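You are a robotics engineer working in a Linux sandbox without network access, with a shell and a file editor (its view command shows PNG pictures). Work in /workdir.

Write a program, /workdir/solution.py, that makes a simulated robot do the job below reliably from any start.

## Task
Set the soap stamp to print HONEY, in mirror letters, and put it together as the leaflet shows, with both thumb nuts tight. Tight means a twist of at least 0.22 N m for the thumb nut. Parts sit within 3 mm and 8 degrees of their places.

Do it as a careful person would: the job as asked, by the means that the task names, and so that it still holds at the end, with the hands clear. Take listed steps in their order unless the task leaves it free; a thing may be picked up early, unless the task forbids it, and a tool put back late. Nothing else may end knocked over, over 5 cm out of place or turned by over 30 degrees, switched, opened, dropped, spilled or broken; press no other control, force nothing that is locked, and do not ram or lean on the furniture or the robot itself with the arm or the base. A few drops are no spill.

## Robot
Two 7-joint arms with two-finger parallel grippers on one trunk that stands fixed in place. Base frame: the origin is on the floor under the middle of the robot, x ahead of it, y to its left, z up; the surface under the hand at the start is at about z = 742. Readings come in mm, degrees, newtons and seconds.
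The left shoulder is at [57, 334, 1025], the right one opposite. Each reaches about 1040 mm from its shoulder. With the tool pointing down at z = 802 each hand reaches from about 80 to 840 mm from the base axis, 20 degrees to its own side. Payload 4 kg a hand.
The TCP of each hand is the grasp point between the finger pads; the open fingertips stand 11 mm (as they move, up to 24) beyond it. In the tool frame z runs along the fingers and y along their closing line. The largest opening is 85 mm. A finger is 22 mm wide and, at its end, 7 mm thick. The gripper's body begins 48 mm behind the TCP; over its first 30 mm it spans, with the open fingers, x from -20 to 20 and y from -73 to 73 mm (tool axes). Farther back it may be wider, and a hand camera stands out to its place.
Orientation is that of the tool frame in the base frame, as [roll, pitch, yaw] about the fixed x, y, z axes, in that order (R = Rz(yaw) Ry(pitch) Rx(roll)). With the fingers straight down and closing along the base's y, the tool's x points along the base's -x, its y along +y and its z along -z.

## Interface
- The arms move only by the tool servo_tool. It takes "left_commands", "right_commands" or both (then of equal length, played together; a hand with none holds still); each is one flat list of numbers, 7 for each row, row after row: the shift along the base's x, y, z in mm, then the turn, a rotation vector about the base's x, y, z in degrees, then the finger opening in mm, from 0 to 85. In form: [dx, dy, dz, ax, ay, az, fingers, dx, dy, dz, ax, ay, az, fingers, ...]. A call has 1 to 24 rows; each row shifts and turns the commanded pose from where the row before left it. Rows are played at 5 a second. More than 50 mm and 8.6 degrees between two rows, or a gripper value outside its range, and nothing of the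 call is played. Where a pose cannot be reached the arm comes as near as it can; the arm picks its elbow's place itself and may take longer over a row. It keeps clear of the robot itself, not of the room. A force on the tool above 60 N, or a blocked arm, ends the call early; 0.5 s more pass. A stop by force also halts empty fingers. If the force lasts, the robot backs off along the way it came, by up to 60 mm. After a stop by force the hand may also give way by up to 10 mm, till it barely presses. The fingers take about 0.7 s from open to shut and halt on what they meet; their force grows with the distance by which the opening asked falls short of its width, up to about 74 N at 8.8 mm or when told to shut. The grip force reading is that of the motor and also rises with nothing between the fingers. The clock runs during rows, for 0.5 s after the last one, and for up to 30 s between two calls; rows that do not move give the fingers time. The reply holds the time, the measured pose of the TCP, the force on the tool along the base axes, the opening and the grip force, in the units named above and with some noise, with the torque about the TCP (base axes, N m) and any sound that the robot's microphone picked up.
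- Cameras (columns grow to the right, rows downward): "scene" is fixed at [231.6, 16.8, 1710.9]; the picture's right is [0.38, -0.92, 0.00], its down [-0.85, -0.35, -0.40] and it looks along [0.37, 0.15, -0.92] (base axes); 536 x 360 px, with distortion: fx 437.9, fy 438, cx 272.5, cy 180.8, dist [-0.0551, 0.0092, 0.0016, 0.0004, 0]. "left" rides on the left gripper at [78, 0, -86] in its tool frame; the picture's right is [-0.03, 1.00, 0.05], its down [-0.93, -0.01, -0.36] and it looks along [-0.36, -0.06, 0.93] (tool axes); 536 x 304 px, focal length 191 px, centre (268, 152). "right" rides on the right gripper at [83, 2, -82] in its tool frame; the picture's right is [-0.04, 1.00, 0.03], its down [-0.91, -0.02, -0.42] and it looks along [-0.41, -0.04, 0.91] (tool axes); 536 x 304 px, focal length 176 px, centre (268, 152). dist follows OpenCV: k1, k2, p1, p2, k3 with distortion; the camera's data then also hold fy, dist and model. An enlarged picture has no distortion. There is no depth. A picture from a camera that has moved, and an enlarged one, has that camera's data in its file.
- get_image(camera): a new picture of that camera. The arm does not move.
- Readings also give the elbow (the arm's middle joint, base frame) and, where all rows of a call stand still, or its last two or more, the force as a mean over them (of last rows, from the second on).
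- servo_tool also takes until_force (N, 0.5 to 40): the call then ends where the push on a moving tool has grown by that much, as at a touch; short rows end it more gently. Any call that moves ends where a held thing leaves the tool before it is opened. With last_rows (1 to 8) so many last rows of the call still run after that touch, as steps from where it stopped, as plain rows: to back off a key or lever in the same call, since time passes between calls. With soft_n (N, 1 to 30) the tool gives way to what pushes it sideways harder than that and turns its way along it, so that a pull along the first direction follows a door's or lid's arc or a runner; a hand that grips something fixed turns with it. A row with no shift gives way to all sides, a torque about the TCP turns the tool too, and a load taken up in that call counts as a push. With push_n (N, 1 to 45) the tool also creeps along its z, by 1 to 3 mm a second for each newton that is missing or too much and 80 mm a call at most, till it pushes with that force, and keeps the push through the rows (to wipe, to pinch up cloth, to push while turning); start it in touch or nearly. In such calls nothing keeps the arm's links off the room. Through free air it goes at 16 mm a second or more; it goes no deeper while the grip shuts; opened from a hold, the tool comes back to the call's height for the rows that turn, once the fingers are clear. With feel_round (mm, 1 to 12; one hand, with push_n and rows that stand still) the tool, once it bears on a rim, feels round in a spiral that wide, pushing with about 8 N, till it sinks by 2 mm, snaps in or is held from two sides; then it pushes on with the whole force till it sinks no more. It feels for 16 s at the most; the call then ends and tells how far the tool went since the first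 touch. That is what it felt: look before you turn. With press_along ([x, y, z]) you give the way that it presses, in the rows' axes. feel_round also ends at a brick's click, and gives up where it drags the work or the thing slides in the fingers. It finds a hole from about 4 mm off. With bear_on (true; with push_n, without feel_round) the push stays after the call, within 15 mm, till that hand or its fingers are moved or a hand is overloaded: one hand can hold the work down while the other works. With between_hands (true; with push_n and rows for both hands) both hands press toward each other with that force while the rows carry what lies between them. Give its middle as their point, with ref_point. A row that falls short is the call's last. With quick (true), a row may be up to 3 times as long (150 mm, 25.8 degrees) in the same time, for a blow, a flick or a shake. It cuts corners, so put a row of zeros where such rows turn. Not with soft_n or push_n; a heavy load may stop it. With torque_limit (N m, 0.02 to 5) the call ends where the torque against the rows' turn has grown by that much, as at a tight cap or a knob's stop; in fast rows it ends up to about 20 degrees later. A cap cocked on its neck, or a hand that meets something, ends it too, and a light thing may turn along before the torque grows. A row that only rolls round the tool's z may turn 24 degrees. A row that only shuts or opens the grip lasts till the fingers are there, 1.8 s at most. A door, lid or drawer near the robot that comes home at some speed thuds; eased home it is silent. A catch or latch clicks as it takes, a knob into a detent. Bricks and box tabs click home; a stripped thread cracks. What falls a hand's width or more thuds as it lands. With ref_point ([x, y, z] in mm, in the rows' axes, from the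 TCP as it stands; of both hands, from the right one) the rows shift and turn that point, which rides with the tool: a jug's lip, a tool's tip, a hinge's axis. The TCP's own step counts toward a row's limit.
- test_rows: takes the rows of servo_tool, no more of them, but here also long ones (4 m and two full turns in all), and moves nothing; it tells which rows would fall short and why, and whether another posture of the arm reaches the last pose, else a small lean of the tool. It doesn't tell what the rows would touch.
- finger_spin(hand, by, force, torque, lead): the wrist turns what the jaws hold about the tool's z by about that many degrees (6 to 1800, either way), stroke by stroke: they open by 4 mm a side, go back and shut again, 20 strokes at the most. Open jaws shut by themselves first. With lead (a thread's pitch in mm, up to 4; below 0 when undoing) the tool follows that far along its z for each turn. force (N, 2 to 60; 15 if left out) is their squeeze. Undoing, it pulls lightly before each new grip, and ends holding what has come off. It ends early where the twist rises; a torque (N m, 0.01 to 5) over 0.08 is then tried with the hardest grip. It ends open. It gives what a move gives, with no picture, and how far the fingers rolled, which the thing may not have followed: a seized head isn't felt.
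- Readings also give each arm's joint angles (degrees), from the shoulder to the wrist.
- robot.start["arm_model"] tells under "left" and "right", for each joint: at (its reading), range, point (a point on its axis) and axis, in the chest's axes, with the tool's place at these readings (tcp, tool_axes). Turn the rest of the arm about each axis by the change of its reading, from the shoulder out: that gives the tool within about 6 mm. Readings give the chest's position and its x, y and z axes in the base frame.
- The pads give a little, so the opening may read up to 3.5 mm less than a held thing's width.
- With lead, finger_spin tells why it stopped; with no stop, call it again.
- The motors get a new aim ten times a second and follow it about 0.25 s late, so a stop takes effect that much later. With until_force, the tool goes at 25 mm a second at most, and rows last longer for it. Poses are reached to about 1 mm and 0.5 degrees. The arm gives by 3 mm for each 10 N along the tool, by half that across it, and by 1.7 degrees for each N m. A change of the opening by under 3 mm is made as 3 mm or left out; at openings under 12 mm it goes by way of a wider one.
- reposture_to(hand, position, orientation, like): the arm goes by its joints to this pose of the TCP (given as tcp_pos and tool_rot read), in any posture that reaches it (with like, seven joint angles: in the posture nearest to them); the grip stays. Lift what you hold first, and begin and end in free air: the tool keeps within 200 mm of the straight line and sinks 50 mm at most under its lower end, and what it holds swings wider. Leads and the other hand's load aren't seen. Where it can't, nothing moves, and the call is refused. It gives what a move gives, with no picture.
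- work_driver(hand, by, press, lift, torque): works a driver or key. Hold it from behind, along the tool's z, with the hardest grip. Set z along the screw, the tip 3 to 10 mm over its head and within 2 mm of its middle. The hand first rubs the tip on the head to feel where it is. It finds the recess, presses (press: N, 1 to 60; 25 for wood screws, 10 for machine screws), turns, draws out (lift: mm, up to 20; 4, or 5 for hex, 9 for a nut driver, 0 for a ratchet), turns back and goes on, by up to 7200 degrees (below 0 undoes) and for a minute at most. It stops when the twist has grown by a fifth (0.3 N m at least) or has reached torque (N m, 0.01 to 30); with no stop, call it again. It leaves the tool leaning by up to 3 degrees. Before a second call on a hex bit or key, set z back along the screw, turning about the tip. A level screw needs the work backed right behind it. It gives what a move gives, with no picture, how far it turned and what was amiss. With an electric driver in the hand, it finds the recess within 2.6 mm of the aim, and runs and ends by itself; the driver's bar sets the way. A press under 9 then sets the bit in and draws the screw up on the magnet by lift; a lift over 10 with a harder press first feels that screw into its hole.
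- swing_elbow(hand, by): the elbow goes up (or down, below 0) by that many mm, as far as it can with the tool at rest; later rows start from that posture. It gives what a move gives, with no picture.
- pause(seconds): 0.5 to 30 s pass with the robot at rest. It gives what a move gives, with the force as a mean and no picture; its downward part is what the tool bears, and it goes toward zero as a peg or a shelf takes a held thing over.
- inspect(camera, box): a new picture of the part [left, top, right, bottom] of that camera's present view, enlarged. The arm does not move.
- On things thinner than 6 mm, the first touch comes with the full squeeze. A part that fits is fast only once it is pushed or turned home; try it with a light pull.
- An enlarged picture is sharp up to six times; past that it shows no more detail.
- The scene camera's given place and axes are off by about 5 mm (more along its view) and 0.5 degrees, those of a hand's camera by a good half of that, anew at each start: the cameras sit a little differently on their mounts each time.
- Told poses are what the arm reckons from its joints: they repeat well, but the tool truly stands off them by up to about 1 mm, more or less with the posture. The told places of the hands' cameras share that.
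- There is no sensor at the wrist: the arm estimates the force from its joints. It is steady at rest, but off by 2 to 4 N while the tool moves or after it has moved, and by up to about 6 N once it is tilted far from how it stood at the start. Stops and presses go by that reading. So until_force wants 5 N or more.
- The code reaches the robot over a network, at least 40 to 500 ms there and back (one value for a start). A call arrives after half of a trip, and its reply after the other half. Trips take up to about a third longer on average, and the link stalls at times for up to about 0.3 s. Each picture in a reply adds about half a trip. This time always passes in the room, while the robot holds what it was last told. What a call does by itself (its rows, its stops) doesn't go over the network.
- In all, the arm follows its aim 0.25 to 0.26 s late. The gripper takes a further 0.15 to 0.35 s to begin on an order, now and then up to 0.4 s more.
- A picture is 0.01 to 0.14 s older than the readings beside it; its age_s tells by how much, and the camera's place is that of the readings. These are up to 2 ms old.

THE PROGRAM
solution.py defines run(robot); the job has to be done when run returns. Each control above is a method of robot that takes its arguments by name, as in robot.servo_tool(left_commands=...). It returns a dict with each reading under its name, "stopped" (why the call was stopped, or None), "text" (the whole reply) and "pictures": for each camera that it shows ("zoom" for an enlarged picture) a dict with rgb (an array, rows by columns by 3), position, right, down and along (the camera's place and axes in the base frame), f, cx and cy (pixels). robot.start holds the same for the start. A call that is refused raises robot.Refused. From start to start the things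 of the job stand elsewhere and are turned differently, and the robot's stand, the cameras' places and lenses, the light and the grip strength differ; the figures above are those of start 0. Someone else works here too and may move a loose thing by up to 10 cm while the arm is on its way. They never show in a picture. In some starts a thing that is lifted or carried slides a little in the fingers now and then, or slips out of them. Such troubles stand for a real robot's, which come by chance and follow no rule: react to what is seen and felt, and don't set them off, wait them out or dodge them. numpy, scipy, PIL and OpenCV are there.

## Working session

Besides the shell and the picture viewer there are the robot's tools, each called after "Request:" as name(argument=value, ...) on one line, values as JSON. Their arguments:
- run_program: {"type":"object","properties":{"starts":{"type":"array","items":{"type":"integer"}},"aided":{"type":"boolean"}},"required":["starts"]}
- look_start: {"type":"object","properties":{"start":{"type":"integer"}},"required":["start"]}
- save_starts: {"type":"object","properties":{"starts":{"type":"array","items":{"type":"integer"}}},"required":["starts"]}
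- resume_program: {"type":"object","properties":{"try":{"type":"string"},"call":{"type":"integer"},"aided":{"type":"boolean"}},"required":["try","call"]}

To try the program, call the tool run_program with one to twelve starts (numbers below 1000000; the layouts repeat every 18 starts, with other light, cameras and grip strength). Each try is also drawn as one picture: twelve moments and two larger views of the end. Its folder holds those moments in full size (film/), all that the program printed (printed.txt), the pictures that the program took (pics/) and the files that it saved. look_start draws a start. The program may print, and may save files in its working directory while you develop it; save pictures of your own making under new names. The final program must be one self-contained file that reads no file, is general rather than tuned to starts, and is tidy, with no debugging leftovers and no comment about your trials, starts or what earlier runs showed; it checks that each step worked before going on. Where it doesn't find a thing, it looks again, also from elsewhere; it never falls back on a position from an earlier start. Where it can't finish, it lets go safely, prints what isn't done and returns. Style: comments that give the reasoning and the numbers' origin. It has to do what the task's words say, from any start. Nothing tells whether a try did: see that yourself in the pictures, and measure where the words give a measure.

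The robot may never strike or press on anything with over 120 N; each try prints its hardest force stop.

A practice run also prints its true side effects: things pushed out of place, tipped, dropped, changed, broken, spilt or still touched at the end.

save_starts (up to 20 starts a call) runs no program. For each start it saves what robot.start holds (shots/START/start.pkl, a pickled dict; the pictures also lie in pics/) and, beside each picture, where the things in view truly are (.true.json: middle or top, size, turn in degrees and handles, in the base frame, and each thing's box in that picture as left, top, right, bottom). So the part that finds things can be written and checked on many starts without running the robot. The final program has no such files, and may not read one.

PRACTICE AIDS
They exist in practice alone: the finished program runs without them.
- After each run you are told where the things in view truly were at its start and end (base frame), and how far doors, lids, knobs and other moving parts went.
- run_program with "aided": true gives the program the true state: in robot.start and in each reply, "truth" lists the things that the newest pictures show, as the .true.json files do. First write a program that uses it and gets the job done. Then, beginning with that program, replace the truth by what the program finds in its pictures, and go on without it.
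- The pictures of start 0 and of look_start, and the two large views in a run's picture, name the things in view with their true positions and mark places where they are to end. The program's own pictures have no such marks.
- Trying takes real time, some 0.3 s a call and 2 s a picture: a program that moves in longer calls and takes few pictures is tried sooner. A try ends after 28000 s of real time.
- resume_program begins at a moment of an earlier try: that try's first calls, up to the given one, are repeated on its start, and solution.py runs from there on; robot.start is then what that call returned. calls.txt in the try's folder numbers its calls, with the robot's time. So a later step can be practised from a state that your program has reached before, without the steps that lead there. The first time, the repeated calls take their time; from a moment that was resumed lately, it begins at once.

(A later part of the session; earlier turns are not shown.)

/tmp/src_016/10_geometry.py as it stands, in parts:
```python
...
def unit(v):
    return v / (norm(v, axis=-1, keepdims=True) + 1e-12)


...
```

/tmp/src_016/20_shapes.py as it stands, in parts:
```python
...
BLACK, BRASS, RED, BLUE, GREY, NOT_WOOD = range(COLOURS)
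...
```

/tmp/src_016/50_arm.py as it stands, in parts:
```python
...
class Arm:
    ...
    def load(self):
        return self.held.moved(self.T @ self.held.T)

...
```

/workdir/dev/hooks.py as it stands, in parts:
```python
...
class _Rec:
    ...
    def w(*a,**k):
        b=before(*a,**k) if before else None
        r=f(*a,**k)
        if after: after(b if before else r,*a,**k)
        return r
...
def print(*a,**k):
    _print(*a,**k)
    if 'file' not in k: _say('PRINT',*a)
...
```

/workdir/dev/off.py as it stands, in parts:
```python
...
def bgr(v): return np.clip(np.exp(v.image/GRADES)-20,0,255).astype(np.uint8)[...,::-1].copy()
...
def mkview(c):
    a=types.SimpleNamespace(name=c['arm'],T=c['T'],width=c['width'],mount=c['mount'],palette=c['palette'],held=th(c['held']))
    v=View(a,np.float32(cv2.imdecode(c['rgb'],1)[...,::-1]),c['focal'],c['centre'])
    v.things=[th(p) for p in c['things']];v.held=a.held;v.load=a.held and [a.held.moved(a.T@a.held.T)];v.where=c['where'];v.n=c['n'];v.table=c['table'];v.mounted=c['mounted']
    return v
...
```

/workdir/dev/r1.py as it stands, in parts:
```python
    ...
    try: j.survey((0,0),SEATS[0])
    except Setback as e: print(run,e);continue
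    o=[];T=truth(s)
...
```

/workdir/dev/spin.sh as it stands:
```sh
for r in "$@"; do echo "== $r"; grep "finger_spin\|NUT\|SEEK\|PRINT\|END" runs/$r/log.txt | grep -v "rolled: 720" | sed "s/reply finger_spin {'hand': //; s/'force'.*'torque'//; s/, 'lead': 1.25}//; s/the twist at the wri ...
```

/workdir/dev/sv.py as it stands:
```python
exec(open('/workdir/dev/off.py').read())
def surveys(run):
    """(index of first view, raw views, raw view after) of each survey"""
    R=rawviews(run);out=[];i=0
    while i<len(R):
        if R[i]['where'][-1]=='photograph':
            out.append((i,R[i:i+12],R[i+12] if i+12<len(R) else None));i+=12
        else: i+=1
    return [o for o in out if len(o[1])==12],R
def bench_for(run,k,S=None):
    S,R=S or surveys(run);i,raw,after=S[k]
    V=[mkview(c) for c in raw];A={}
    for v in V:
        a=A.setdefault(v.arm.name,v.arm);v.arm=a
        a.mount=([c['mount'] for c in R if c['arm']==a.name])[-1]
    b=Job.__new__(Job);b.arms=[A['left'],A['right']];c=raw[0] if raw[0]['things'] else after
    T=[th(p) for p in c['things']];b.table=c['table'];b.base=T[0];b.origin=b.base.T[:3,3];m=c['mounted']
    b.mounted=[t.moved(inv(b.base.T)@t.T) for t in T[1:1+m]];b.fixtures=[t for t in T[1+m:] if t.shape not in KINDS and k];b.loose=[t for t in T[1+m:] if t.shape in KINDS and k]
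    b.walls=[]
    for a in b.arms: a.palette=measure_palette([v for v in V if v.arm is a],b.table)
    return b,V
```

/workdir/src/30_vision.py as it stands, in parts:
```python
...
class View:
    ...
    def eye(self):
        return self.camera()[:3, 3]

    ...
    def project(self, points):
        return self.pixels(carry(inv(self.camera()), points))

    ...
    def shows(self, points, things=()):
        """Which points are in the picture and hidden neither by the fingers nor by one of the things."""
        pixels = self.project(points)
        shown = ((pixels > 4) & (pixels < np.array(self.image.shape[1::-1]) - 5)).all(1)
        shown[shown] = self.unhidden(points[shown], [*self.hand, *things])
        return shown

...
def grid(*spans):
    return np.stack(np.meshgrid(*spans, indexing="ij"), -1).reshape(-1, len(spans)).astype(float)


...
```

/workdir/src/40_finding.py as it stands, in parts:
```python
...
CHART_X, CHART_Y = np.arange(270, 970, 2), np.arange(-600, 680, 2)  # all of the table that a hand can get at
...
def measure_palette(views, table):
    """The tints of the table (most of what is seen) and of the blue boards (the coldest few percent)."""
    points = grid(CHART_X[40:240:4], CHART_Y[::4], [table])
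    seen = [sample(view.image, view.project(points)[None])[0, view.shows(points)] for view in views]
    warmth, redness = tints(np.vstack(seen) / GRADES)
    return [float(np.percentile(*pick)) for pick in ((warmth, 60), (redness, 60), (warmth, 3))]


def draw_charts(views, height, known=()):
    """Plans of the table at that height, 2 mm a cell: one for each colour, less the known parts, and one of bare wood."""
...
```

Request:
run_program(starts=[21,22,27,29,31,35,36,37])

```text
start 21: the program ran to its end; ended at 1589 s after 977 calls; force stops 0; side effects: none; picture: runs/020_start21/film.png
truly, at the start (base frame, mm): stamp base middle [664.0, -10.0, 767.0], turned -1.0 degrees; brass letter h block middle [768.0, 142.0, 755.0], turned 2.0 degrees; brass letter o block middle [537.0, 271.0, 746.0], turned 11.0 degrees; brass letter n block middle [639.0, 113.0, 749.0], turned 177.0 degrees; brass letter e block middle [614.0, 276.0, 763.0], turned 92.0 degrees; brass letter y block middle [752.0, 228.0, 755.0], turned 64.0 degrees; window clamp middle [733.0, -247.0, 763.0], turned 96.0 degrees; black spacer middle [575.0, -228.0, 753.0], turned 77.0 degrees; red bar guide middle [654.0, -183.0, 756.0], turned -81.0 degrees; black spacer middle [591.0, -293.0, 753.0], turned 7.0 degrees; red bar guide middle [650.0, -283.0, 756.0], turned -94.0 degrees; thumb nut middle [605.0, -175.0, 754.0], turned -130.0 degrees; thumb nut middle [557.0, -335.0, 754.0], turned 128.0 degrees; brass letter l block middle [616.0, 202.0, 763.0], turned 92.0 degrees; brass letter k block middle [615.0, 239.0, 763.0], turned -88.0 degrees; type board middle [657.0, 222.0, 747.0], turned -88.0 degrees
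truly, at the end (base frame, mm): stamp base middle [499.0, -21.0, 767.0], turned -173.0 degrees; brass letter h block middle [471.0, -24.0, 768.0], turned -173.0 degrees; brass letter o block middle [485.0, -22.0, 768.0], turned 7.0 degrees; brass letter n block middle [499.0, -20.0, 768.0], turned -173.0 degrees; brass letter e block middle [513.0, -19.0, 768.0], turned -173.0 degrees; brass letter y block middle [526.0, -17.0, 768.0], turned -173.0 degrees; window clamp middle [499.0, -20.0, 776.0], turned -173.0 degrees; black spacer middle [567.0, -12.0, 765.0], turned -82.0 degrees; red bar guide middle [442.0, -27.0, 786.0], turned -173.0 degrees; black spacer middle [431.0, -28.0, 765.0], turned -158.0 degrees; red bar guide middle [556.0, -13.0, 785.0], turned 6.0 degrees; thumb nut middle [598.0, -201.0, 754.0], turned -125.0 degrees; thumb nut middle [567.0, -13.0, 795.0], turned -151.0 degrees; brass letter k block middle [657.0, 236.0, 763.0], turned -67.0 degrees; brass letter l block middle [672.0, 202.0, 763.0], turned 113.0 degrees; fittings board middle [658.0, -275.0, 749.0], turned -88.0 degrees
Looking again: the thumb nut is not where it should be.
The stamp is set to HONEY and both nuts are tight.

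start 22: the program ran to its end; ended at 1491 s after 888 calls; force stops 0; side effects: none; picture: runs/020_start22/film.png
truly, at the start (base frame, mm): stamp base middle [575.0, 112.0, 775.0], turned 146.0 degrees; brass letter h block middle [763.0, 365.0, 763.0], turned -7.0 degrees; brass letter o block middle [731.0, 230.0, 763.0], turned 61.0 degrees; brass letter n block middle [618.0, 238.0, 763.0], turned -113.0 degrees; brass letter e block middle [684.0, 242.0, 763.0], turned -62.0 degrees; brass letter y block middle [744.0, 315.0, 763.0], turned -56.0 degrees; window clamp middle [652.0, -172.0, 772.0], turned 76.0 degrees; black spacer middle [504.0, -121.0, 761.0], turned 94.0 degrees; red bar guide middle [585.0, -98.0, 764.0], turned -135.0 degrees; black spacer middle [618.0, -15.0, 753.0], turned -44.0 degrees; red bar guide middle [569.0, -186.0, 764.0], turned 140.0 degrees; thumb nut middle [520.0, -65.0, 762.0], turned -119.0 degrees; thumb nut middle [552.0, -238.0, 762.0], turned -82.0 degrees; fittings board middle [600.0, -149.0, 757.0], turned -97.0 degrees; brass letter l block middle [592.0, 400.0, 771.0], turned 27.0 degrees; type board middle [629.0, 371.0, 754.0], turned -153.0 degrees
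truly, at the end (base frame, mm): stamp base middle [575.0, 111.0, 775.0], turned 146.0 degrees; brass letter h block middle [599.0, 95.0, 776.0], turned -35.0 degrees; brass letter o block middle [587.0, 104.0, 776.0], turned -34.0 degrees; brass letter n block middle [575.0, 111.0, 776.0], turned 146.0 degrees; brass letter e block middle [563.0, 119.0, 776.0], turned -34.0 degrees; brass letter y block middle [552.0, 128.0, 776.0], turned -34.0 degrees; window clamp middle [575.0, 112.0, 784.0], turned -34.0 degrees; black spacer middle [634.0, 71.0, 773.0], turned 115.0 degrees; red bar guide middle [624.0, 78.0, 794.0], turned -34.0 degrees; black spacer middle [516.0, 151.0, 773.0], turned -37.0 degrees; red bar guide middle [526.0, 144.0, 794.0], turned 146.0 degrees; thumb nut middle [634.0, 72.0, 804.0], turned -70.0 degrees; thumb nut middle [517.0, 151.0, 804.0], turned -14.0 degrees; brass letter l block middle [592.0, 400.0, 771.0], turned 27.0 degrees; brass letter k block middle [626.0, 418.0, 771.0], turned -153.0 degrees; type board middle [629.0, 371.0, 754.0], turned -153.0 degrees
Looking again: the thumb nut is not where it should be.
The stamp is set to HONEY and both nuts are tight.

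start 27: the program ran to its end; ended at 1879 s after 1235 calls; force stops 0; side effects: none; picture: runs/020_start27/film.png
truly, at the start (base frame, mm): stamp base middle [579.0, 57.0, 774.0], turned -174.0 degrees; brass letter h block middle [482.0, 391.0, 750.0], turned -175.0 degrees; brass letter o block middle [610.0, 221.0, 761.0], turned 126.0 degrees; brass letter n block middle [527.0, 232.0, 761.0], turned 60.0 degrees; brass letter e block middle [738.0, 364.0, 750.0], turned 40.0 degrees; brass letter y block middle [522.0, 254.0, 754.0], turned 92.0 degrees; window clamp middle [675.0, -97.0, 767.0], turned 88.0 degrees; black spacer middle [500.0, -124.0, 757.0], turned -147.0 degrees; red bar guide middle [576.0, -88.0, 761.0], turned -169.0 degrees; black spacer middle [586.0, -44.0, 757.0], turned 57.0 degrees; red bar guide middle [581.0, -172.0, 761.0], turned -18.0 degrees; thumb nut middle [501.0, -73.0, 758.0], turned 123.0 degrees; thumb nut middle [522.0, -236.0, 758.0], turned -97.0 degrees; brass letter l block middle [571.0, 305.0, 769.0], turned 101.0 degrees; brass letter k block middle [563.0, 346.0, 769.0], turned -79.0 degrees; type board middle [614.0, 335.0, 751.0], turned -79.0 degrees
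truly, at the end (base frame, mm): stamp base middle [579.0, 57.0, 774.0], turned -174.0 degrees; brass letter h block middle [548.0, 54.0, 774.0], turned -174.0 degrees; brass letter o block middle [564.0, 55.0, 774.0], turned -174.0 degrees; brass letter n block middle [579.0, 57.0, 774.0], turned 6.0 degrees; brass letter e block middle [595.0, 59.0, 774.0], turned -174.0 degrees; brass letter y block middle [611.0, 60.0, 774.0], turned -174.0 degrees; window clamp middle [580.0, 57.0, 784.0], turned 6.0 degrees; black spacer middle [657.0, 65.0, 771.0], turned -114.0 degrees; red bar guide middle [515.0, 50.0, 795.0], turned -174.0 degrees; black spacer middle [502.0, 50.0, 771.0], turned 38.0 degrees; red bar guide middle [644.0, 64.0, 795.0], turned 6.0 degrees; thumb nut middle [656.0, 65.0, 805.0], turned 122.0 degrees; thumb nut middle [502.0, 49.0, 805.0], turned -87.0 degrees; brass letter k block middle [563.0, 346.0, 769.0], turned -79.0 degrees; brass letter l block middle [571.0, 305.0, 769.0], turned 101.0 degrees; type board middle [614.0, 335.0, 751.0], turned -79.0 degrees
Looking again: no hand can take the letter block to its place.
Looking again: the thumb nut does not run home.
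The stamp is set to HONEY and both nuts are tight.

start 29: the program ran to its end; ended at 1587 s after 849 calls; force stops 0; side effects: none; picture: runs/020_start29/film.png
truly, at the start (base frame, mm): stamp base middle [590.0, 105.0, 772.0], turned 49.0 degrees; brass letter h block middle [676.0, 219.0, 761.0], turned -145.0 degrees; brass letter o block middle [717.0, 233.0, 761.0], turned 95.0 degrees; brass letter n block middle [559.0, 383.0, 768.0], turned 82.0 degrees; brass letter e block middle [542.0, 272.0, 768.0], turned 82.0 degrees; brass letter y block middle [544.0, 220.0, 761.0], turned 108.0 degrees; window clamp middle [644.0, -158.0, 770.0], turned 86.0 degrees; black spacer middle [522.0, -207.0, 758.0], turned -141.0 degrees; red bar guide middle [524.0, -115.0, 762.0], turned -156.0 degrees; black spacer middle [588.0, -45.0, 758.0], turned 82.0 degrees; red bar guide middle [571.0, -199.0, 762.0], turned 159.0 degrees; thumb nut middle [520.0, -67.0, 760.0], turned 57.0 degrees; thumb nut middle [528.0, -255.0, 753.0], turned 133.0 degrees; brass letter l block middle [548.0, 309.0, 768.0], turned 82.0 degrees; brass letter k block middle [553.0, 346.0, 768.0], turned -98.0 degrees; type board middle [592.0, 321.0, 752.0], turned -98.0 degrees
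truly, at the end (base frame, mm): stamp base middle [590.0, 105.0, 772.0], turned 49.0 degrees; brass letter h block middle [572.0, 84.0, 773.0], turned -131.0 degrees; brass letter o block middle [581.0, 94.0, 773.0], turned -131.0 degrees; brass letter n block middle [590.0, 105.0, 773.0], turned 49.0 degrees; brass letter e block middle [599.0, 116.0, 773.0], turned -131.0 degrees; brass letter y block middle [608.0, 126.0, 773.0], turned -131.0 degrees; window clamp middle [590.0, 105.0, 781.0], turned 49.0 degrees; black spacer middle [635.0, 157.0, 770.0], turned -119.0 degrees; red bar guide middle [552.0, 61.0, 791.0], turned -131.0 degrees; black spacer middle [545.0, 52.0, 770.0], turned 85.0 degrees; red bar guide middle [628.0, 149.0, 791.0], turned 50.0 degrees; thumb nut middle [635.0, 158.0, 800.0], turned 106.0 degrees; thumb nut middle [545.0, 53.0, 800.0], turned -164.0 degrees; brass letter k block middle [553.0, 346.0, 768.0], turned -98.0 degrees; brass letter l block middle [548.0, 309.0, 768.0], turned 82.0 degrees; type board middle [592.0, 321.0, 752.0], turned -98.0 degrees
The stamp is set to HONEY and both nuts are tight.

start 31: the program ran to its end; ended at 184 s after 174 calls; force stops 0; side effects: none; picture: runs/020_start31/film.png
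truly, at the start (base frame, mm): stamp base middle [633.0, -138.0, 771.0], turned -177.0 degrees; brass letter h block middle [809.0, 41.0, 758.0], turned 100.0 degrees; brass letter o block middle [808.0, 89.0, 758.0], turned -6.0 degrees; brass letter n block middle [632.0, 98.0, 766.0], turned -106.0 degrees; brass letter e block middle [648.0, -13.0, 751.0], turned -17.0 degrees; brass letter y block middle [823.0, 151.0, 758.0], turned 149.0 degrees; window clamp middle [719.0, -331.0, 765.0], turned 103.0 degrees; black spacer middle [553.0, -283.0, 755.0], turned -134.0 degrees; red bar guide middle [647.0, -283.0, 758.0], turned -74.0 degrees; black spacer middle [584.0, -349.0, 755.0], turned -38.0 degrees; red bar guide middle [631.0, -396.0, 758.0], turned -67.0 degrees; thumb nut middle [574.0, -230.0, 756.0], turned 109.0 degrees; thumb nut middle [582.0, -420.0, 756.0], turned -94.0 degrees; brass letter l block middle [646.0, 136.0, 766.0], turned 69.0 degrees; fittings board middle [650.0, -326.0, 750.0], turned -89.0 degrees; brass letter k block middle [660.0, 174.0, 766.0], turned -111.0 degrees
truly, at the end (base frame, mm): stamp base middle [633.0, -138.0, 771.0], turned -177.0 degrees; brass letter h block middle [809.0, 41.0, 758.0], turned 100.0 degrees; brass letter o block middle [808.0, 89.0, 758.0], turned -6.0 degrees; brass letter n block middle [632.0, 98.0, 766.0], turned -106.0 degrees; brass letter e block middle [648.0, -13.0, 751.0], turned -17.0 degrees; brass letter y block middle [823.0, 151.0, 758.0], turned 149.0 degrees; window clamp middle [719.0, -331.0, 765.0], turned 103.0 degrees; black spacer middle [553.0, -283.0, 755.0], turned -134.0 degrees; red bar guide middle [647.0, -283.0, 758.0], turned -74.0 degrees; black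 spacer middle [584.0, -349.0, 755.0], turned -38.0 degrees; red bar guide middle [631.0, -396.0, 758.0], turned -67.0 degrees; thumb nut middle [574.0, -230.0, 756.0], turned 109.0 degrees; thumb nut middle [582.0, -420.0, 756.0], turned -94.0 degrees; fittings board middle [650.0, -326.0, 750.0], turned -89.0 degrees; brass letter k block middle [660.0, 174.0, 766.0], turned -111.0 degrees
Looking again: the leaflet or a board cannot be made out.
Looking again: the left hand did not get to where it was sent.
Looking again: the left hand did not get to where it was sent.
Looking again: the left hand did not get to where it was sent.
Looking again: the left hand did not get to where it was sent.
Looking again: the left hand did not get to where it was sent.
The hands are not clear: the left hand did not get to where it was sent.
Not done: letter block Y, letter block E, letter block N, letter block O, letter block H, spacer, spacer, window clamp, bar guide, bar guide, thumb nut, thumb nut.

start 35: the program ran to its end; ended at 877 s after 851 calls; force stops 0; side effects: none; picture: runs/020_start35/film.png
truly, at the start (base frame, mm): stamp base middle [719.0, 187.0, 763.0], turned -41.0 degrees; brass letter h block middle [504.0, 357.0, 743.0], turned 122.0 degrees; brass letter o block middle [714.0, 324.0, 750.0], turned -65.0 degrees; brass letter n block middle [646.0, 309.0, 750.0], turned 25.0 degrees; brass letter e block middle [580.0, 481.0, 758.0], turned 97.0 degrees; brass letter y block middle [758.0, 438.0, 750.0], turned -45.0 degrees; window clamp middle [714.0, -19.0, 756.0], turned 92.0 degrees; black spacer middle [788.0, 4.0, 738.0], turned -158.0 degrees; red bar guide middle [642.0, 32.0, 750.0], turned 176.0 degrees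; black spacer middle [625.0, -35.0, 746.0], turned -169.0 degrees; red bar guide middle [626.0, -85.0, 750.0], turned 151.0 degrees; thumb nut middle [597.0, 44.0, 748.0], turned 102.0 degrees; thumb nut middle [577.0, -14.0, 748.0], turned 6.0 degrees; brass letter l block middle [591.0, 398.0, 758.0], turned 97.0 degrees; brass letter k block middle [586.0, 439.0, 758.0], turned -83.0 degrees; type board middle [636.0, 425.0, 740.0], turned -82.0 degrees
truly, at the end (base frame, mm): stamp base middle [719.0, 187.0, 763.0], turned -41.0 degrees; brass letter h block middle [504.0, 357.0, 743.0], turned 122.0 degrees; brass letter o block middle [714.0, 324.0, 750.0], turned -65.0 degrees; brass letter n block middle [646.0, 309.0, 750.0], turned 25.0 degrees; brass letter e block middle [580.0, 481.0, 758.0], turned 97.0 degrees; brass letter y block middle [758.0, 438.0, 750.0], turned -45.0 degrees; window clamp middle [714.0, -19.0, 756.0], turned 92.0 degrees; black spacer middle [788.0, 4.0, 738.0], turned -158.0 degrees; red bar guide middle [642.0, 32.0, 750.0], turned 176.0 degrees; black spacer middle [625.0, -35.0, 746.0], turned -169.0 degrees; red bar guide middle [626.0, -85.0, 750.0], turned 151.0 degrees; thumb nut middle [597.0, 44.0, 748.0], turned 102.0 degrees; thumb nut middle [577.0, -14.0, 748.0], turned 6.0 degrees; brass letter k block middle [586.0, 439.0, 758.0], turned -83.0 degrees; brass letter l block middle [591.0, 398.0, 758.0], turned 97.0 degrees; type board middle [636.0, 425.0, 740.0], turned -82.0 degrees
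Looking again: the leaflet or a board cannot be made out.
Looking again: the leaflet or a board cannot be made out.
Looking again: the leaflet or a board cannot be made out.
Looking again: the leaflet or a board cannot be made out.
Looking again: the leaflet or a board cannot be made out.
Looking again: the leaflet or a board cannot be made out.
Not done: letter block Y, letter block E, letter block N, letter block O, letter block H, spacer, spacer, window clamp, bar guide, bar guide, thumb nut, thumb nut.

start 36: the program ran to its end; ended at 1848 s after 1414 calls; force stops 0; side effects: none; picture: runs/020_start36/film.png
truly, at the start (base frame, mm): stamp base middle [576.0, 134.0, 772.0], turned -91.0 degrees; brass letter h block middle [680.0, 387.0, 768.0], turned 153.0 degrees; brass letter o block middle [626.0, 330.0, 768.0], turned 80.0 degrees; brass letter n block middle [538.0, 326.0, 768.0], turned 80.0 degrees; brass letter e block middle [508.0, 254.0, 759.0], turned 68.0 degrees; brass letter y block middle [553.0, 254.0, 759.0], turned 101.0 degrees; window clamp middle [643.0, -143.0, 767.0], turned 70.0 degrees; black spacer middle [528.0, -71.0, 756.0], turned 174.0 degrees; red bar guide middle [584.0, -65.0, 760.0], turned -80.0 degrees; black spacer middle [635.0, 11.0, 748.0], turned -17.0 degrees; red bar guide middle [556.0, -159.0, 760.0], turned -14.0 degrees; thumb nut middle [572.0, -1.0, 750.0], turned 124.0 degrees; thumb nut middle [457.0, -153.0, 754.0], turned 86.0 degrees; brass letter l block middle [545.0, 366.0, 768.0], turned 80.0 degrees; brass letter k block middle [552.0, 406.0, 768.0], turned -100.0 degrees; fittings board middle [578.0, -130.0, 752.0], turned -107.0 degrees
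truly, at the end (base frame, mm): stamp base middle [570.0, 135.0, 772.0], turned -104.0 degrees; brass letter h block middle [563.0, 105.0, 773.0], turned 76.0 degrees; brass letter o block middle [567.0, 120.0, 773.0], turned 76.0 degrees; brass letter n block middle [570.0, 135.0, 773.0], turned 76.0 degrees; brass letter e block middle [574.0, 150.0, 773.0], turned -104.0 degrees; brass letter y block middle [578.0, 164.0, 773.0], turned -104.0 degrees; window clamp middle [570.0, 135.0, 782.0], turned 76.0 degrees; black spacer middle [553.0, 62.0, 770.0], turned 158.0 degrees; red bar guide middle [556.0, 73.0, 792.0], turned -104.0 degrees; black spacer middle [588.0, 208.0, 770.0], turned -19.0 degrees; red bar guide middle [585.0, 195.0, 792.0], turned 76.0 degrees; thumb nut middle [588.0, 208.0, 802.0], turned -100.0 degrees; thumb nut middle [552.0, 62.0, 802.0], turned -7.0 degrees; brass letter k block middle [552.0, 406.0, 768.0], turned -100.0 degrees; brass letter l block middle [545.0, 366.0, 768.0], turned 80.0 degrees; type board middle [594.0, 377.0, 750.0], turned -100.0 degrees
Looking again: the fingers did not close squarely on the letter block E.
Looking again: the fingers did not close squarely on the letter block E.
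Looking again: the thumb nut is not where it should be.
Looking again: the stamp base is not where it was.
The stamp is set to HONEY and both nuts are tight.

start 37: the program ran to its end; ended at 1815 s after 1198 calls; force stops 0; side effects: none; picture: runs/020_start37/film.png
truly, at the start (base frame, mm): stamp base middle [670.0, 16.0, 781.0], turned 23.0 degrees; brass letter h block middle [556.0, 196.0, 761.0], turned 177.0 degrees; brass letter o block middle [767.0, 184.0, 760.0], turned -79.0 degrees; brass letter n block middle [640.0, 150.0, 767.0], turned 172.0 degrees; brass letter e block middle [811.0, 252.0, 760.0], turned -121.0 degrees; brass letter y block middle [784.0, 236.0, 767.0], turned 20.0 degrees; window clamp middle [698.0, -242.0, 775.0], turned 69.0 degrees; black spacer middle [662.0, -156.0, 764.0], turned 7.0 degrees; red bar guide middle [623.0, -186.0, 768.0], turned -58.0 degrees; black spacer middle [541.0, -243.0, 764.0], turned 130.0 degrees; red bar guide middle [619.0, -265.0, 768.0], turned -110.0 degrees; thumb nut middle [581.0, -126.0, 765.0], turned -15.0 degrees; thumb nut middle [610.0, -319.0, 765.0], turned 19.0 degrees; fittings board middle [642.0, -243.0, 759.0], turned -100.0 degrees; brass letter l block middle [618.0, 250.0, 776.0], turned 79.0 degrees; brass letter k block middle [628.0, 292.0, 776.0], turned -101.0 degrees
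truly, at the end (base frame, mm): stamp base middle [630.0, 1.0, 781.0], turned 24.0 degrees; brass letter h block middle [601.0, -12.0, 781.0], turned -156.0 degrees; brass letter o block middle [616.0, -5.0, 781.0], turned 24.0 degrees; brass letter n block middle [630.0, 1.0, 781.0], turned -156.0 degrees; brass letter e block middle [645.0, 8.0, 781.0], turned -156.0 degrees; brass letter y block middle [660.0, 15.0, 781.0], turned -156.0 degrees; window clamp middle [630.0, 1.0, 791.0], turned 24.0 degrees; black spacer middle [703.0, 33.0, 778.0], turned 16.0 degrees; red bar guide middle [690.0, 28.0, 802.0], turned 24.0 degrees; black spacer middle [559.0, -31.0, 778.0], turned 143.0 degrees; red bar guide middle [570.0, -26.0, 802.0], turned -156.0 degrees; thumb nut middle [558.0, -31.0, 813.0], turned -39.0 degrees; thumb nut middle [702.0, 34.0, 813.0], turned 111.0 degrees; brass letter k block middle [628.0, 292.0, 776.0], turned -101.0 degrees; brass letter l block middle [618.0, 250.0, 776.0], turned 79.0 degrees; type board middle [670.0, 262.0, 757.0], turned -101.0 degrees
Looking again: the window clamp has slipped out of the fingers.
The stamp is set to HONEY and both nuts are tight.
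```

```bash
cd /workdir && rm -rf runs/020_*/pics; sed -i 's/finger_spin\\|NUT\\|SEEK\\|PRINT\\|END/finger_spin\\|NUT\\|NIP\\|PRINT\\|END/' dev/spin.sh; sed -i 's/ | grep -v "rolled: 720"//' dev/spin.sh; bash dev/spin.sh 020_start{22,27,29,36,37} | grep -v ": 720.0" | cut -c1-160; grep -n "" runs/020_start21/log.txt | sed -n '/PLAN.*nut/,$p' | sed "s/reply finger_spin {'hand': //; s/'force'.*'torque'//; s/, 'lead': 1.25}//; s/the twist at the wrist rose to the torque asked for/TORQ/" | cut -c1-180
```

```text
== 020_start22
[622 774 v89] PRINT Looking again: the thumb nut is not where it should be.
[819 1172 v108]   'right', 'by': 720, : 0.3 TORQ | : 270.0 | strokes: 4
[822 1179 v108]   NIP [ -0.1   0.1  -0.1   0.2  -0.4 -13.7] w 27.6 27.6 F [-3.9 -6.6 14.2] Tz 0.8 grip 83.9
[825 1184 v108] NUT -0.0
[881 1472 v115]   'left', 'by': 720, : 0.3 TORQ | : 312.0 | strokes: 4
[884 1479 v115]   NIP [ -0.3   0.1  -0.4  -0.1   0.1 -13.7] w 28.1 27.6 F [-4.2  0.4 15.6] Tz 0.62 grip 83.7
[887 1484 v115] NUT -0.0
[888 1491 v115] PRINT The stamp is set to HONEY and both nuts are tight.
[888 1491 v115] END real 1773 cpu 109 mem 495
== 020_start27
[215 258 v25] PRINT Looking again: no hand can take the letter block to its place.
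[996 1393 v132]   'left', 'by': 720, : 0.3  | : 710.0 | strokes: 5
[997 1436 v132]   'left', 'by': 720, : 0.3 TORQ | : 322.0 | strokes: 4
[1000 1443 v132]   NIP [  0.   -0.1  -0.5  -0.1  -0.4 -13.8] w 30.5 30.5 F [-7.7  2.6 14.8] Tz 0.65 grip 69.5
[1003 1448 v132] NUT 2.3
[1076 1696 v139]   'right', 'by': 720, : 0.3 the grip shut on nothing | : 351.0 | strokes: 3
[1076 1696 v139] PRINT Looking again: the thumb nut does not run home.
[1222 1841 v151]   NIP [ 0.8  0.2  0.1  0.  -0.1 60.3] w 31.3 31.3 F [-3.8  3.4 15. ] Tz -0.22 grip 69.4
[1228 1863 v151]   'left', 'by': 720, : 0.3 TORQ | : 58.0 | strokes: 2
[1231 1870 v151]   NIP [  0.8  -1.9  -0.7  -0.4  -0.3 -14.3] w 31.3 30.5 F [-1.8  0.3 16.6] Tz 0.19 grip 70.2
[1234 1874 v151] NUT 0.0
[1235 1879 v151] PRINT The stamp is set to HONEY and both nuts are tight.
[1235 1879 v151] END real 2341 cpu 429 mem 664
== 020_start29
[774 1262 v109]   'left', 'by': 720, : 0.3 TORQ | : 301.0 | strokes: 4
[777 1269 v109]   NIP [ -0.2   0.   -0.3   0.1  -0.3 -13.9] w 27.4 27.4 F [-5.5  2.4 14. ] Tz 0.62 grip 56.6
[780 1274 v109] NUT -0.0
[842 1570 v116]   'right', 'by': 720, : 0.3 TORQ | : 306.0 | strokes: 4
[845 1577 v116]   NIP [  0.5  -0.1  -0.3   0.2   0.2 -13.8] w 26.6 27.4 F [-4.4 -3.6 16.7] Tz 0.58 grip 56.6
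[848 1582 v116] NUT -0.0
[849 1587 v116] PRINT The stamp is set to HONEY and both nuts are tight.
[849 1587 v116] END real 1824 cpu 111 mem 388
== 020_start36
[216 217 v26] PRINT Looking again: the fingers did not close squarely on the letter block E.
[367 341 v40] PRINT Looking again: the fingers did not close squarely on the letter block E.
[929 944 v116] PRINT Looking again: the thumb nut is not where it should be.
[1130 1331 v135]   'left', 'by': 720, : 0.3 TORQ | : 225.0 | strokes: 4
[1133 1338 v135]   NIP [  3.4  -0.4  -0.2  -0.   -0.4 -13.6] w 29.3 29.5 F [-0.6 -2.1 14.4] Tz 0.59 grip 75.7
[1136 1342 v135] NUT 0.0
[1197 1431 v145] PRINT Looking again: the stamp base is not where it was.
[1407 1833 v167]   'left', 'by': 720, : 0.3 TORQ | : 218.0 | strokes: 4
[1410 1839 v167]   NIP [  0.9  -0.2  -0.3  -0.2  -0.3 -13.9] w 29.3 29.3 F [-5.2  1.  15.5] Tz 0.57 grip 76.0
[1413 1844 v167] NUT 0.0
[1414 1848 v167] PRINT The stamp is set to HONEY and both nuts are tight.
[1414 1848 v167] END real 2545 cpu 546 mem 558
== 020_start37
[714 903 v109] PRINT Looking again: the window clamp has slipped out of the fingers.
[1120 1517 v155]   'left', 'by': 720, : 0.3 TORQ | : 12.0 | strokes: 2
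[1123 1524 v155]   NIP [  0.1  -0.6  -0.4  -0.5  -0.3 -13.5] w 30.7 31.4 F [-4.8  1.4 15.3] Tz 0.59 grip 76.8
[1126 1528 v155] NUT 1.0
[1191 1800 v162]   'right', 'by': 720, : 0.3 TORQ | : 12.0 | strokes: 2
[1194 1806 v162]   NIP [  0.2   0.1  -0.3  -0.2  -0.3 -13.5] w 30.7 31.4 F [-5.2 -3.9 15. ] Tz 0.75 grip 76.2
[1197 1811 v162] NUT 1.0
[1198 1815 v162] PRINT The stamp is set to HONEY and both nuts are tight.
[1198 1815 v162] END real 2161 cpu 170 mem 572
154:[742 953 v103] PLAN right nut [ 557.4 -335.8  754.4] y6.9 t0.0 s0.69 -> nut [556.6  -9.9 802.3] y29.2 t0.0 s0.00 w26.9 tilt 0/0 tip [0.  0.  7.4] final
155:[749 965 v105]   SEEN nut [ 557.7 -335.1  754.4] y8.4 t0.0 s0.64 d [0.3 0.7 1.4]
156:[756 977 v106]   HOLD w26.9/26.9 off [-0.9  0.1  0.6] r0.7
157:[768 985 v107]   SLIDE [-0. -0.] r0.0
158:[768 985 v107]   SEEK d [-0.4  0.6 -0.1] 3.67 max 1.0
159:[778 992 v108]   SLIDE [-0. -0.] r0.0
160:[778 992 v108]   BASE d [-0.4  0.5 -0.2]
161:[781 999 v108]   LOWER 12 short 0.0 [-0.1  0.3] F [-1.7 -4.   6.9]
162:[790 1010 v110]   SEEN nut [556.3  -8.9 802.3] y28.7 t0.0 s0.72 d [ 0.1 -0.1 -0.1]
163:[790 1010 v110]   SITS True [-0.   0.3  0. ]
164:[790 1010 v110]   SITS True [-0.   0.3  0. ]
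165:[796 1070 v110]   'right', 'by': 720, : 0.3  | fingers rolled: 720.0 | strokes: 5
166:[799 1132 v110]   'right', 'by': 720, : 0.3  | fingers rolled: 720.0 | strokes: 5
167:[804 1198 v110]   'right', 'by': 720, : 0.3  | fingers rolled: 720.0 | strokes: 5
168:[809 1265 v110]   'right', 'by': 720, : 0.3  | fingers rolled: 438.0 | strokes: 7
169:[811 1301 v110]   'right', 'by': 720, : 0.3 TORQ | fingers rolled: 123.0 | strokes: 5
170:[814 1307 v110]   NIP [  3.4   1.4  -0.1   0.4  -0.4 -14.5] w 27.3 27.3 F [ 0.1 -1.3 16. ] Tz 0.46 grip 59.8
171:[817 1312 v110] NUT -0.0
172:[817 1312 v110] PLAN right nut [ 605.3 -176.2  754.9] y18.6 t0.0 s0.55 -> nut [693.3 -11.5 802.3] y-1.0 t0.0 s0.00 w26.9 tilt 0/0 tip [0.  0.  7.4] final
173:[821 1316 v111]   LOW examine nut [0.02]
174:[821 1316 v111] PRINT Looking again: the thumb nut is not where it should be.
175:[958 1411 v123]   SEEK d [-122.2  -33.9   32.5] 2.73 max 156.4
176:[958 1411 v123] STOCK table 740.2 size 0.926 wall 586
177:    base [502.7 -44.2 768. ] y31.6 t0.0 s2.73
178:    leaflet [921.8  66.3 882. ] y7.5 t0.0 s0.27
179:    type_board [699.8 231.6 745.7] y-70.8 t0.0 s0.55
180:    fittings_board [ 658.3 -274.3  748.1] y-89.2 t0.0 s0.44
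181:    nut [561.1  -8.3 794.9] y30.4 t0.0 s0.70
182:    K [652.7 235.3 763.7] y-71.0 t0.0 s0.61
183:    L [665.3 200.3 763.3] y109.2 t0.0 s0.53
184:[958 1411 v123]   SITS True [ 0.   0.1 -7.4]
185:[963 1448 v123]   LOWER 8 short 1.0 [-0.2 -0.2] F [-1.4 -0.4  0.6]
186:[964 1512 v123]   'left', 'by': 720, : 0.3  | fingers rolled: 526.0 | strokes: 8
187:[970 1573 v123]   'left', 'by': 720, : 0.3 TORQ | fingers rolled: 541.0 | strokes: 6
188:[973 1580 v123]   NIP [  3.5  -1.4  -0.1  -0.3  -0.8 -14.3] w 26.9 26.9 F [-1.  -0.8 14.1] Tz 0.44 grip 59.5
189:[976 1584 v123] NUT -0.0
190:[977 1589 v123] PRINT The stamp is set to HONEY and both nuts are tight.
191:[977 1589 v123] END real 2396 cpu 278 mem 545
```

```bash
cd /workdir && cut -c1-330 runs/020_start31/log.txt | head -20; cut -c1-200 runs/020_start35/log.txt | head
```

```text
[168 147 v17] PRINT Looking again: the leaflet or a board cannot be made out.
[169 178 v17] PRINT Looking again: the left hand did not get to where it was sent.
[170 180 v17] PRINT Looking again: the left hand did not get to where it was sent.
[171 180 v17] PRINT Looking again: the left hand did not get to where it was sent.
[172 182 v17] PRINT Looking again: the left hand did not get to where it was sent.
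[173 183 v17] PRINT Looking again: the left hand did not get to where it was sent.
[174 184 v17] PRINT The hands are not clear: the left hand did not get to where it was sent.
[174 184 v17] PRINT Not done: letter block Y, letter block E, letter block N, letter block O, letter block H, spacer, spacer, window clamp, bar guide, bar guide, thumb nut, thumb nut.
[174 184 v17] END real 374 cpu 77 mem 344
[164 158 v17] PRINT Looking again: the leaflet or a board cannot be made out.
[189 207 v19]   WAY 1 -2.1
[189 207 v19]   WAY 1 -2.1
[189 207 v19]   WAY 2 -3.2
[189 207 v19]   WAY 2 -2.1
[200 214 v20]   WAY 1 -2.1
[200 214 v20]   WAY 1 -2.1
[200 214 v20]   WAY 2 -3.2
[200 214 v20]   WAY 2 -2.1
[211 223 v21]   WAY 1 -2.1
```

```bash
cd /workdir && python - <<'E'
import pickle
s,l=pickle.load(open('/workdir/runs/020_start31/rec.pkl','rb'))
for n,name,k,r in l:
    if name!='pause' and (k.get('hand')=='left' or n>165): print(n,name,{a:([round(x) for x in b][:7] if isinstance(b,list) else b) for a,b in k.items()},r['left_tcp_pos'],r['left_tool_rot'],r['stopped'])
s,l=pickle.load(open('/workdir/runs/020_start27/rec.pkl','rb'))
for n,name,k,r in l:
    if 1066<n<1078 or 985<n<1001: h='right' if n>1010 else 'left';print(n,name,r[h+'_tcp_pos'],r[h+'_tool_rot'],r[h+'_gripper_width'],r[h+'_wrist_force'],r['stopped'])
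E
sed -i 's/    except Setback as e: print(run,e);continue/    except Setback as e: print(run,e,j.arms[0].wall,j.table,[ds(t) for t in [j.base]+j.fixtures]);continue/' dev/r1.py; python dev/r1.py 020_start31 & python dev/r1.py 020_start35; wait
```

```text
1 reposture_to {'hand': 'left', 'position': [460, 390, 1012], 'orientation': [180, 0, 60], 'like': [-39, 19, -41, 95, 13, 71, -65]} [460.4, 390.0, 1012.0] [-179.9, -0.2, 60.0] None
35 reposture_to {'hand': 'left', 'position': [500, 370, 972], 'orientation': [180, -35, 90], 'like': [-1, 30, -28, 95, 46, 81, -133]} [500.2, 369.6, 971.8] [179.8, -35.0, 90.0] None
46 reposture_to {'hand': 'left', 'position': [720, 350, 972], 'orientation': [164, -20, 93], 'like': [-1, 44, -20, 63, 40, 69, -115]} [720.5, 350.1, 971.6] [164.7, -19.6, 92.8] None
57 reposture_to {'hand': 'left', 'position': [730, 220, 972], 'orientation': [165, 0, 90], 'like': [2, 45, -20, 57, 19, 66, -110]} [730.1, 219.3, 972.1] [164.8, -0.3, 90.1] None
68 reposture_to {'hand': 'left', 'position': [710, 30, 972], 'orientation': [165, 0, 90], 'like': [22, 52, -18, 41, 23, 76, -125]} [710.1, 29.6, 971.9] [165.1, -0.1, 90.2] None
79 reposture_to {'hand': 'left', 'position': [500, 80, 972], 'orientation': [180, 0, 90], 'like': [14, 32, -26, 80, 14, 71, -131]} [499.9, 80.2, 972.2] [179.7, -0.1, 90.1] None
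90 reposture_to {'hand': 'left', 'position': [520, 280, 972], 'orientation': [180, 0, 90], 'like': [-14, 27, -30, 89, 14, 68, -109]} [520.1, 280.7, 971.9] [-179.9, 0.2, 90.0] None
101 reposture_to {'hand': 'left', 'position': [460, 390, 1012], 'orientation': [180, 0, 60], 'like': [-39, 19, -41, 95, 13, 71, -65]} [460.0, 389.7, 1011.8] [179.9, 0.3, 60.1] None
168 reposture_to {'hand': 'right', 'position': [460, -500, 1012], 'orientation': [180, 0, -60], 'like': [-48, 22, -35, 90, 13, 73, -50]} [460.1, 389.8, 1011.8] [179.9, 0.3, 60.1] None
169 reposture_to {'hand': 'left', 'position': [460, 500, 1012], 'orientation': [180, 0, 60], 'like': [-48, 22, -35, 90, 13, 73, -50]} [459.1, 470.1, 1005.3] [-178.4, -3.6, 56.4] None
170 reposture_to {'hand': 'left', 'position': [460, 500, 1012], 'orientation': [180, 0, 60], 'like': [-48, 22, -35, 90, 13, 73, -50]} [459.0, 470.9, 1004.9] [-178.1, -3.9, 56.2] None
171 reposture_to {'hand': 'left', 'position': [460, 500, 1012], 'orientation': [180, 0, 60], 'like': [-48, 22, -35, 90, 13, 73, -50]} [459.0, 471.0, 1004.8] [-178.1, -3.9, 56.2] None
172 reposture_to {'hand': 'left', 'position': [460, 500, 1012], 'orientation': [180, 0, 60], 'like': [-48, 22, -35, 90, 13, 73, -50]} [458.9, 471.0, 1004.8] [-178.1, -3.9, 56.2] None
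173 reposture_to {'hand': 'left', 'position': [460, 500, 1012], 'orientation': [180, 0, 60], 'like': [-48, 22, -35, 90, 13, 73, -50]} [458.9, 471.0, 1004.8] [-178.0, -3.9, 56.2] None
174 reposture_to {'hand': 'left', 'position': [460, 500, 1012], 'orientation': [180, 0, 60], 'like': [-48, 22, -35, 90, 13, 73, -50]} [458.9, 471.0, 1004.8] [-178.0, -3.9, 56.2] None
986 reposture_to [657.0, 65.2, 880.3] [-179.9, 0.1, -23.6] 68.3 [-0.6, -0.9, -0.6] None
987 servo_tool [656.9, 65.2, 880.3] [-179.9, 0.1, -23.7] 38.3 [-0.6, -0.8, -0.5] None
988 servo_tool [656.7, 65.3, 858.4] [180.0, -0.1, -24.1] 38.3 [-0.5, 0.7, -0.4] None
989 servo_tool [657.1, 65.5, 844.1] [180.0, 0.0, -24.0] 38.3 [0.1, -0.4, -1.1] None
990 servo_tool [657.0, 65.7, 838.9] [180.0, -0.1, -23.5] 38.3 [0.8, 0.3, -1.1] None
991 finger_spin [655.7, 64.7, 836.7] [179.3, -0.4, 156.2] 45.9 [0.7, -0.1, -1.9] None
992 servo_tool [656.2, 65.5, 836.5] [179.9, -0.1, 156.2] 38.9 [0.3, -2.0, -1.3] None
993 servo_tool [656.2, 65.5, 836.4] [179.9, -0.1, 156.2] 38.9 [0.3, -2.0, -1.3] None
994 servo_tool [657.0, 64.8, 835.1] [179.9, -0.2, 156.2] 38.9 [-0.1, -1.4, -1.0] None
995 servo_tool [657.7, 65.7, 836.4] [179.9, -0.1, 156.2] 38.9 [-0.3, -1.3, -1.6] None
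996 finger_spin [657.0, 65.2, 834.6] [-179.8, -0.3, 166.0] 45.6 [0.5, -0.4, -0.6] None
997 finger_spin [656.7, 64.7, 833.7] [179.7, -0.2, -135.3] 45.6 [0.2, -0.6, -2.1] the twist at the wrist rose to the torque asked for
998 servo_tool [656.9, 64.5, 833.6] [179.6, -0.3, -120.2] 38.9 [0.4, -1.1, -2.4] None
999 servo_tool [657.0, 64.9, 833.6] [179.6, -0.3, -120.3] 30.5 [-0.2, -1.1, -2.6] None
1000 servo_tool [657.0, 64.8, 833.1] [180.0, -0.1, -134.1] 30.5 [-7.7, 2.6, 14.8] None
1067 servo_tool [502.0, 49.2, 838.0] [179.9, 0.0, 65.9] 38.1 [0.4, 0.1, 1.4] None
1068 servo_tool [502.0, 49.3, 838.2] [179.9, 0.0, 65.9] 38.3 [0.4, 0.2, 1.2] None
1069 servo_tool [502.6, 49.6, 838.7] [179.9, 0.0, 65.9] 38.1 [1.0, -0.3, -0.3] None
1070 finger_spin [502.0, 49.0, 836.5] [-179.9, 0.6, -114.3] 45.6 [1.0, 0.1, -0.1] None
1071 servo_tool [502.0, 49.0, 836.5] [179.9, 0.1, -114.3] 38.9 [0.5, -0.3, 0.7] None
1072 servo_tool [502.1, 49.1, 836.6] [179.9, 0.1, -114.3] 38.9 [0.5, -0.3, 0.7] None
1073 servo_tool [502.8, 50.0, 835.0] [179.9, 0.1, -114.3] 38.9 [0.5, 0.2, 1.7] None
1074 servo_tool [502.3, 49.3, 837.0] [179.9, 0.2, -114.3] 38.9 [-0.4, -0.4, 0.1] None
1075 finger_spin [502.4, 49.3, 834.9] [179.4, 0.7, -114.6] 45.6 [0.0, -0.6, -0.2] None
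1076 finger_spin [504.5, 50.8, 840.7] [-177.8, 0.8, -47.5] 0.0 [0.3, -0.3, 0.4] the grip shut on nothing
1077 servo_tool [504.4, 50.9, 869.1] [-177.7, 0.8, -47.5] 38.9 [0.8, 0.0, -1.7] None
020_start31 the leaflet or a board cannot be made out 670 741.6709665911545 ['base [ 633.4 -138.1  772.3] y-176.5 t0.0 s0.00', 'leaflet [ 625.5 -281.6  860.8] y2.0 t0.0 s0.12', 'type_board [696.3 138.7 747.5] y69.4 t0.0 s0.58', 'fittings_board [689.   70.3 749.9] y-110.5 t0.0 s0.07']
020_start35 the leaflet or a board cannot be made out 678 732.5758034394889 ['base [719.3 186.4 763.9] y-41.2 t0.0 s0.00', 'leaflet [641.2  22.7 849.9] y4.2 t0.0 s0.11', 'type_board [636.  424.8 738.2] y-82.3 t0.0 s0.45', 'fittings_board [643.7 366.5 740.1] y-82.4 t0.0 s0.11']
```

```bash
cd /workdir && cat > dev/c1.py <<'E'
exec(open('/workdir/dev/sv.py').read())
rows=[]
for run,table in [a.split(':') for a in sys.argv[1:]]:
    table=float(table);f=open(f'/workdir/runs/{run}/views.pkl','rb');R=[pickle.load(f) for i in range(18)][6:];V=[mkview(c) for c in R]
    for h in ('left','right'):
        own=[v for v in V if v.arm.name==h];p=measure_palette(own,table);print(h,p)
        for v in own: v.arm.palette=p
    ch,wood=draw_charts(V,table+16)
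    P=grid(CHART_X,CHART_Y,[table]);tot=np.zeros((len(P),3));w=np.zeros(len(P))+1e-9
    for v in V:
        s=v.shows(P);c,r=np.int32(v.project(P[s])).T;k=unit(v.eye()-P[s])[:,2]**8;tot[s]+=k[:,None]*bgr(v)[r,c];w[s]+=k
    im=(tot/w[:,None]).reshape(len(CHART_X),-1,3)
    rows.append(np.hstack([im[::-1,::-1],255*np.dstack([ch[BLUE],ch[GREY],wood*.6])[::-1,::-1]]))
cv2.imwrite('/workdir/pics/c1.png',np.vstack(rows))
E
python dev/c1.py 020_start31:741.7 020_start35:732.6; python - <<'E'
import cv2,numpy as np
a=cv2.imread('/workdir/pics/c1.png');b=np.hstack([cv2.resize(cv2.imread(f'/workdir/shots/{s}/pics/000_scene.png'),(640,430)) for s in (31,35)])
cv2.imwrite('/workdir/pics/c1.png',np.vstack([a,b]))
E
```

```text
left [0.19239893555641174, 0.12636271119117737, -0.3924712538719177]
right [0.17051219940185547, 0.1065835952758789, -0.45171624422073364]
left [0.18787793815135956, 0.1031000167131424, -0.427936851978302]
right [0.21245718002319336, 0.11067438870668411, -0.39981138706207275][ WARN:0@4.143] global loadsave.cpp:1063 imwrite_ Unsupported depth image for selected encoder is fallbacked to CV_8U.
```

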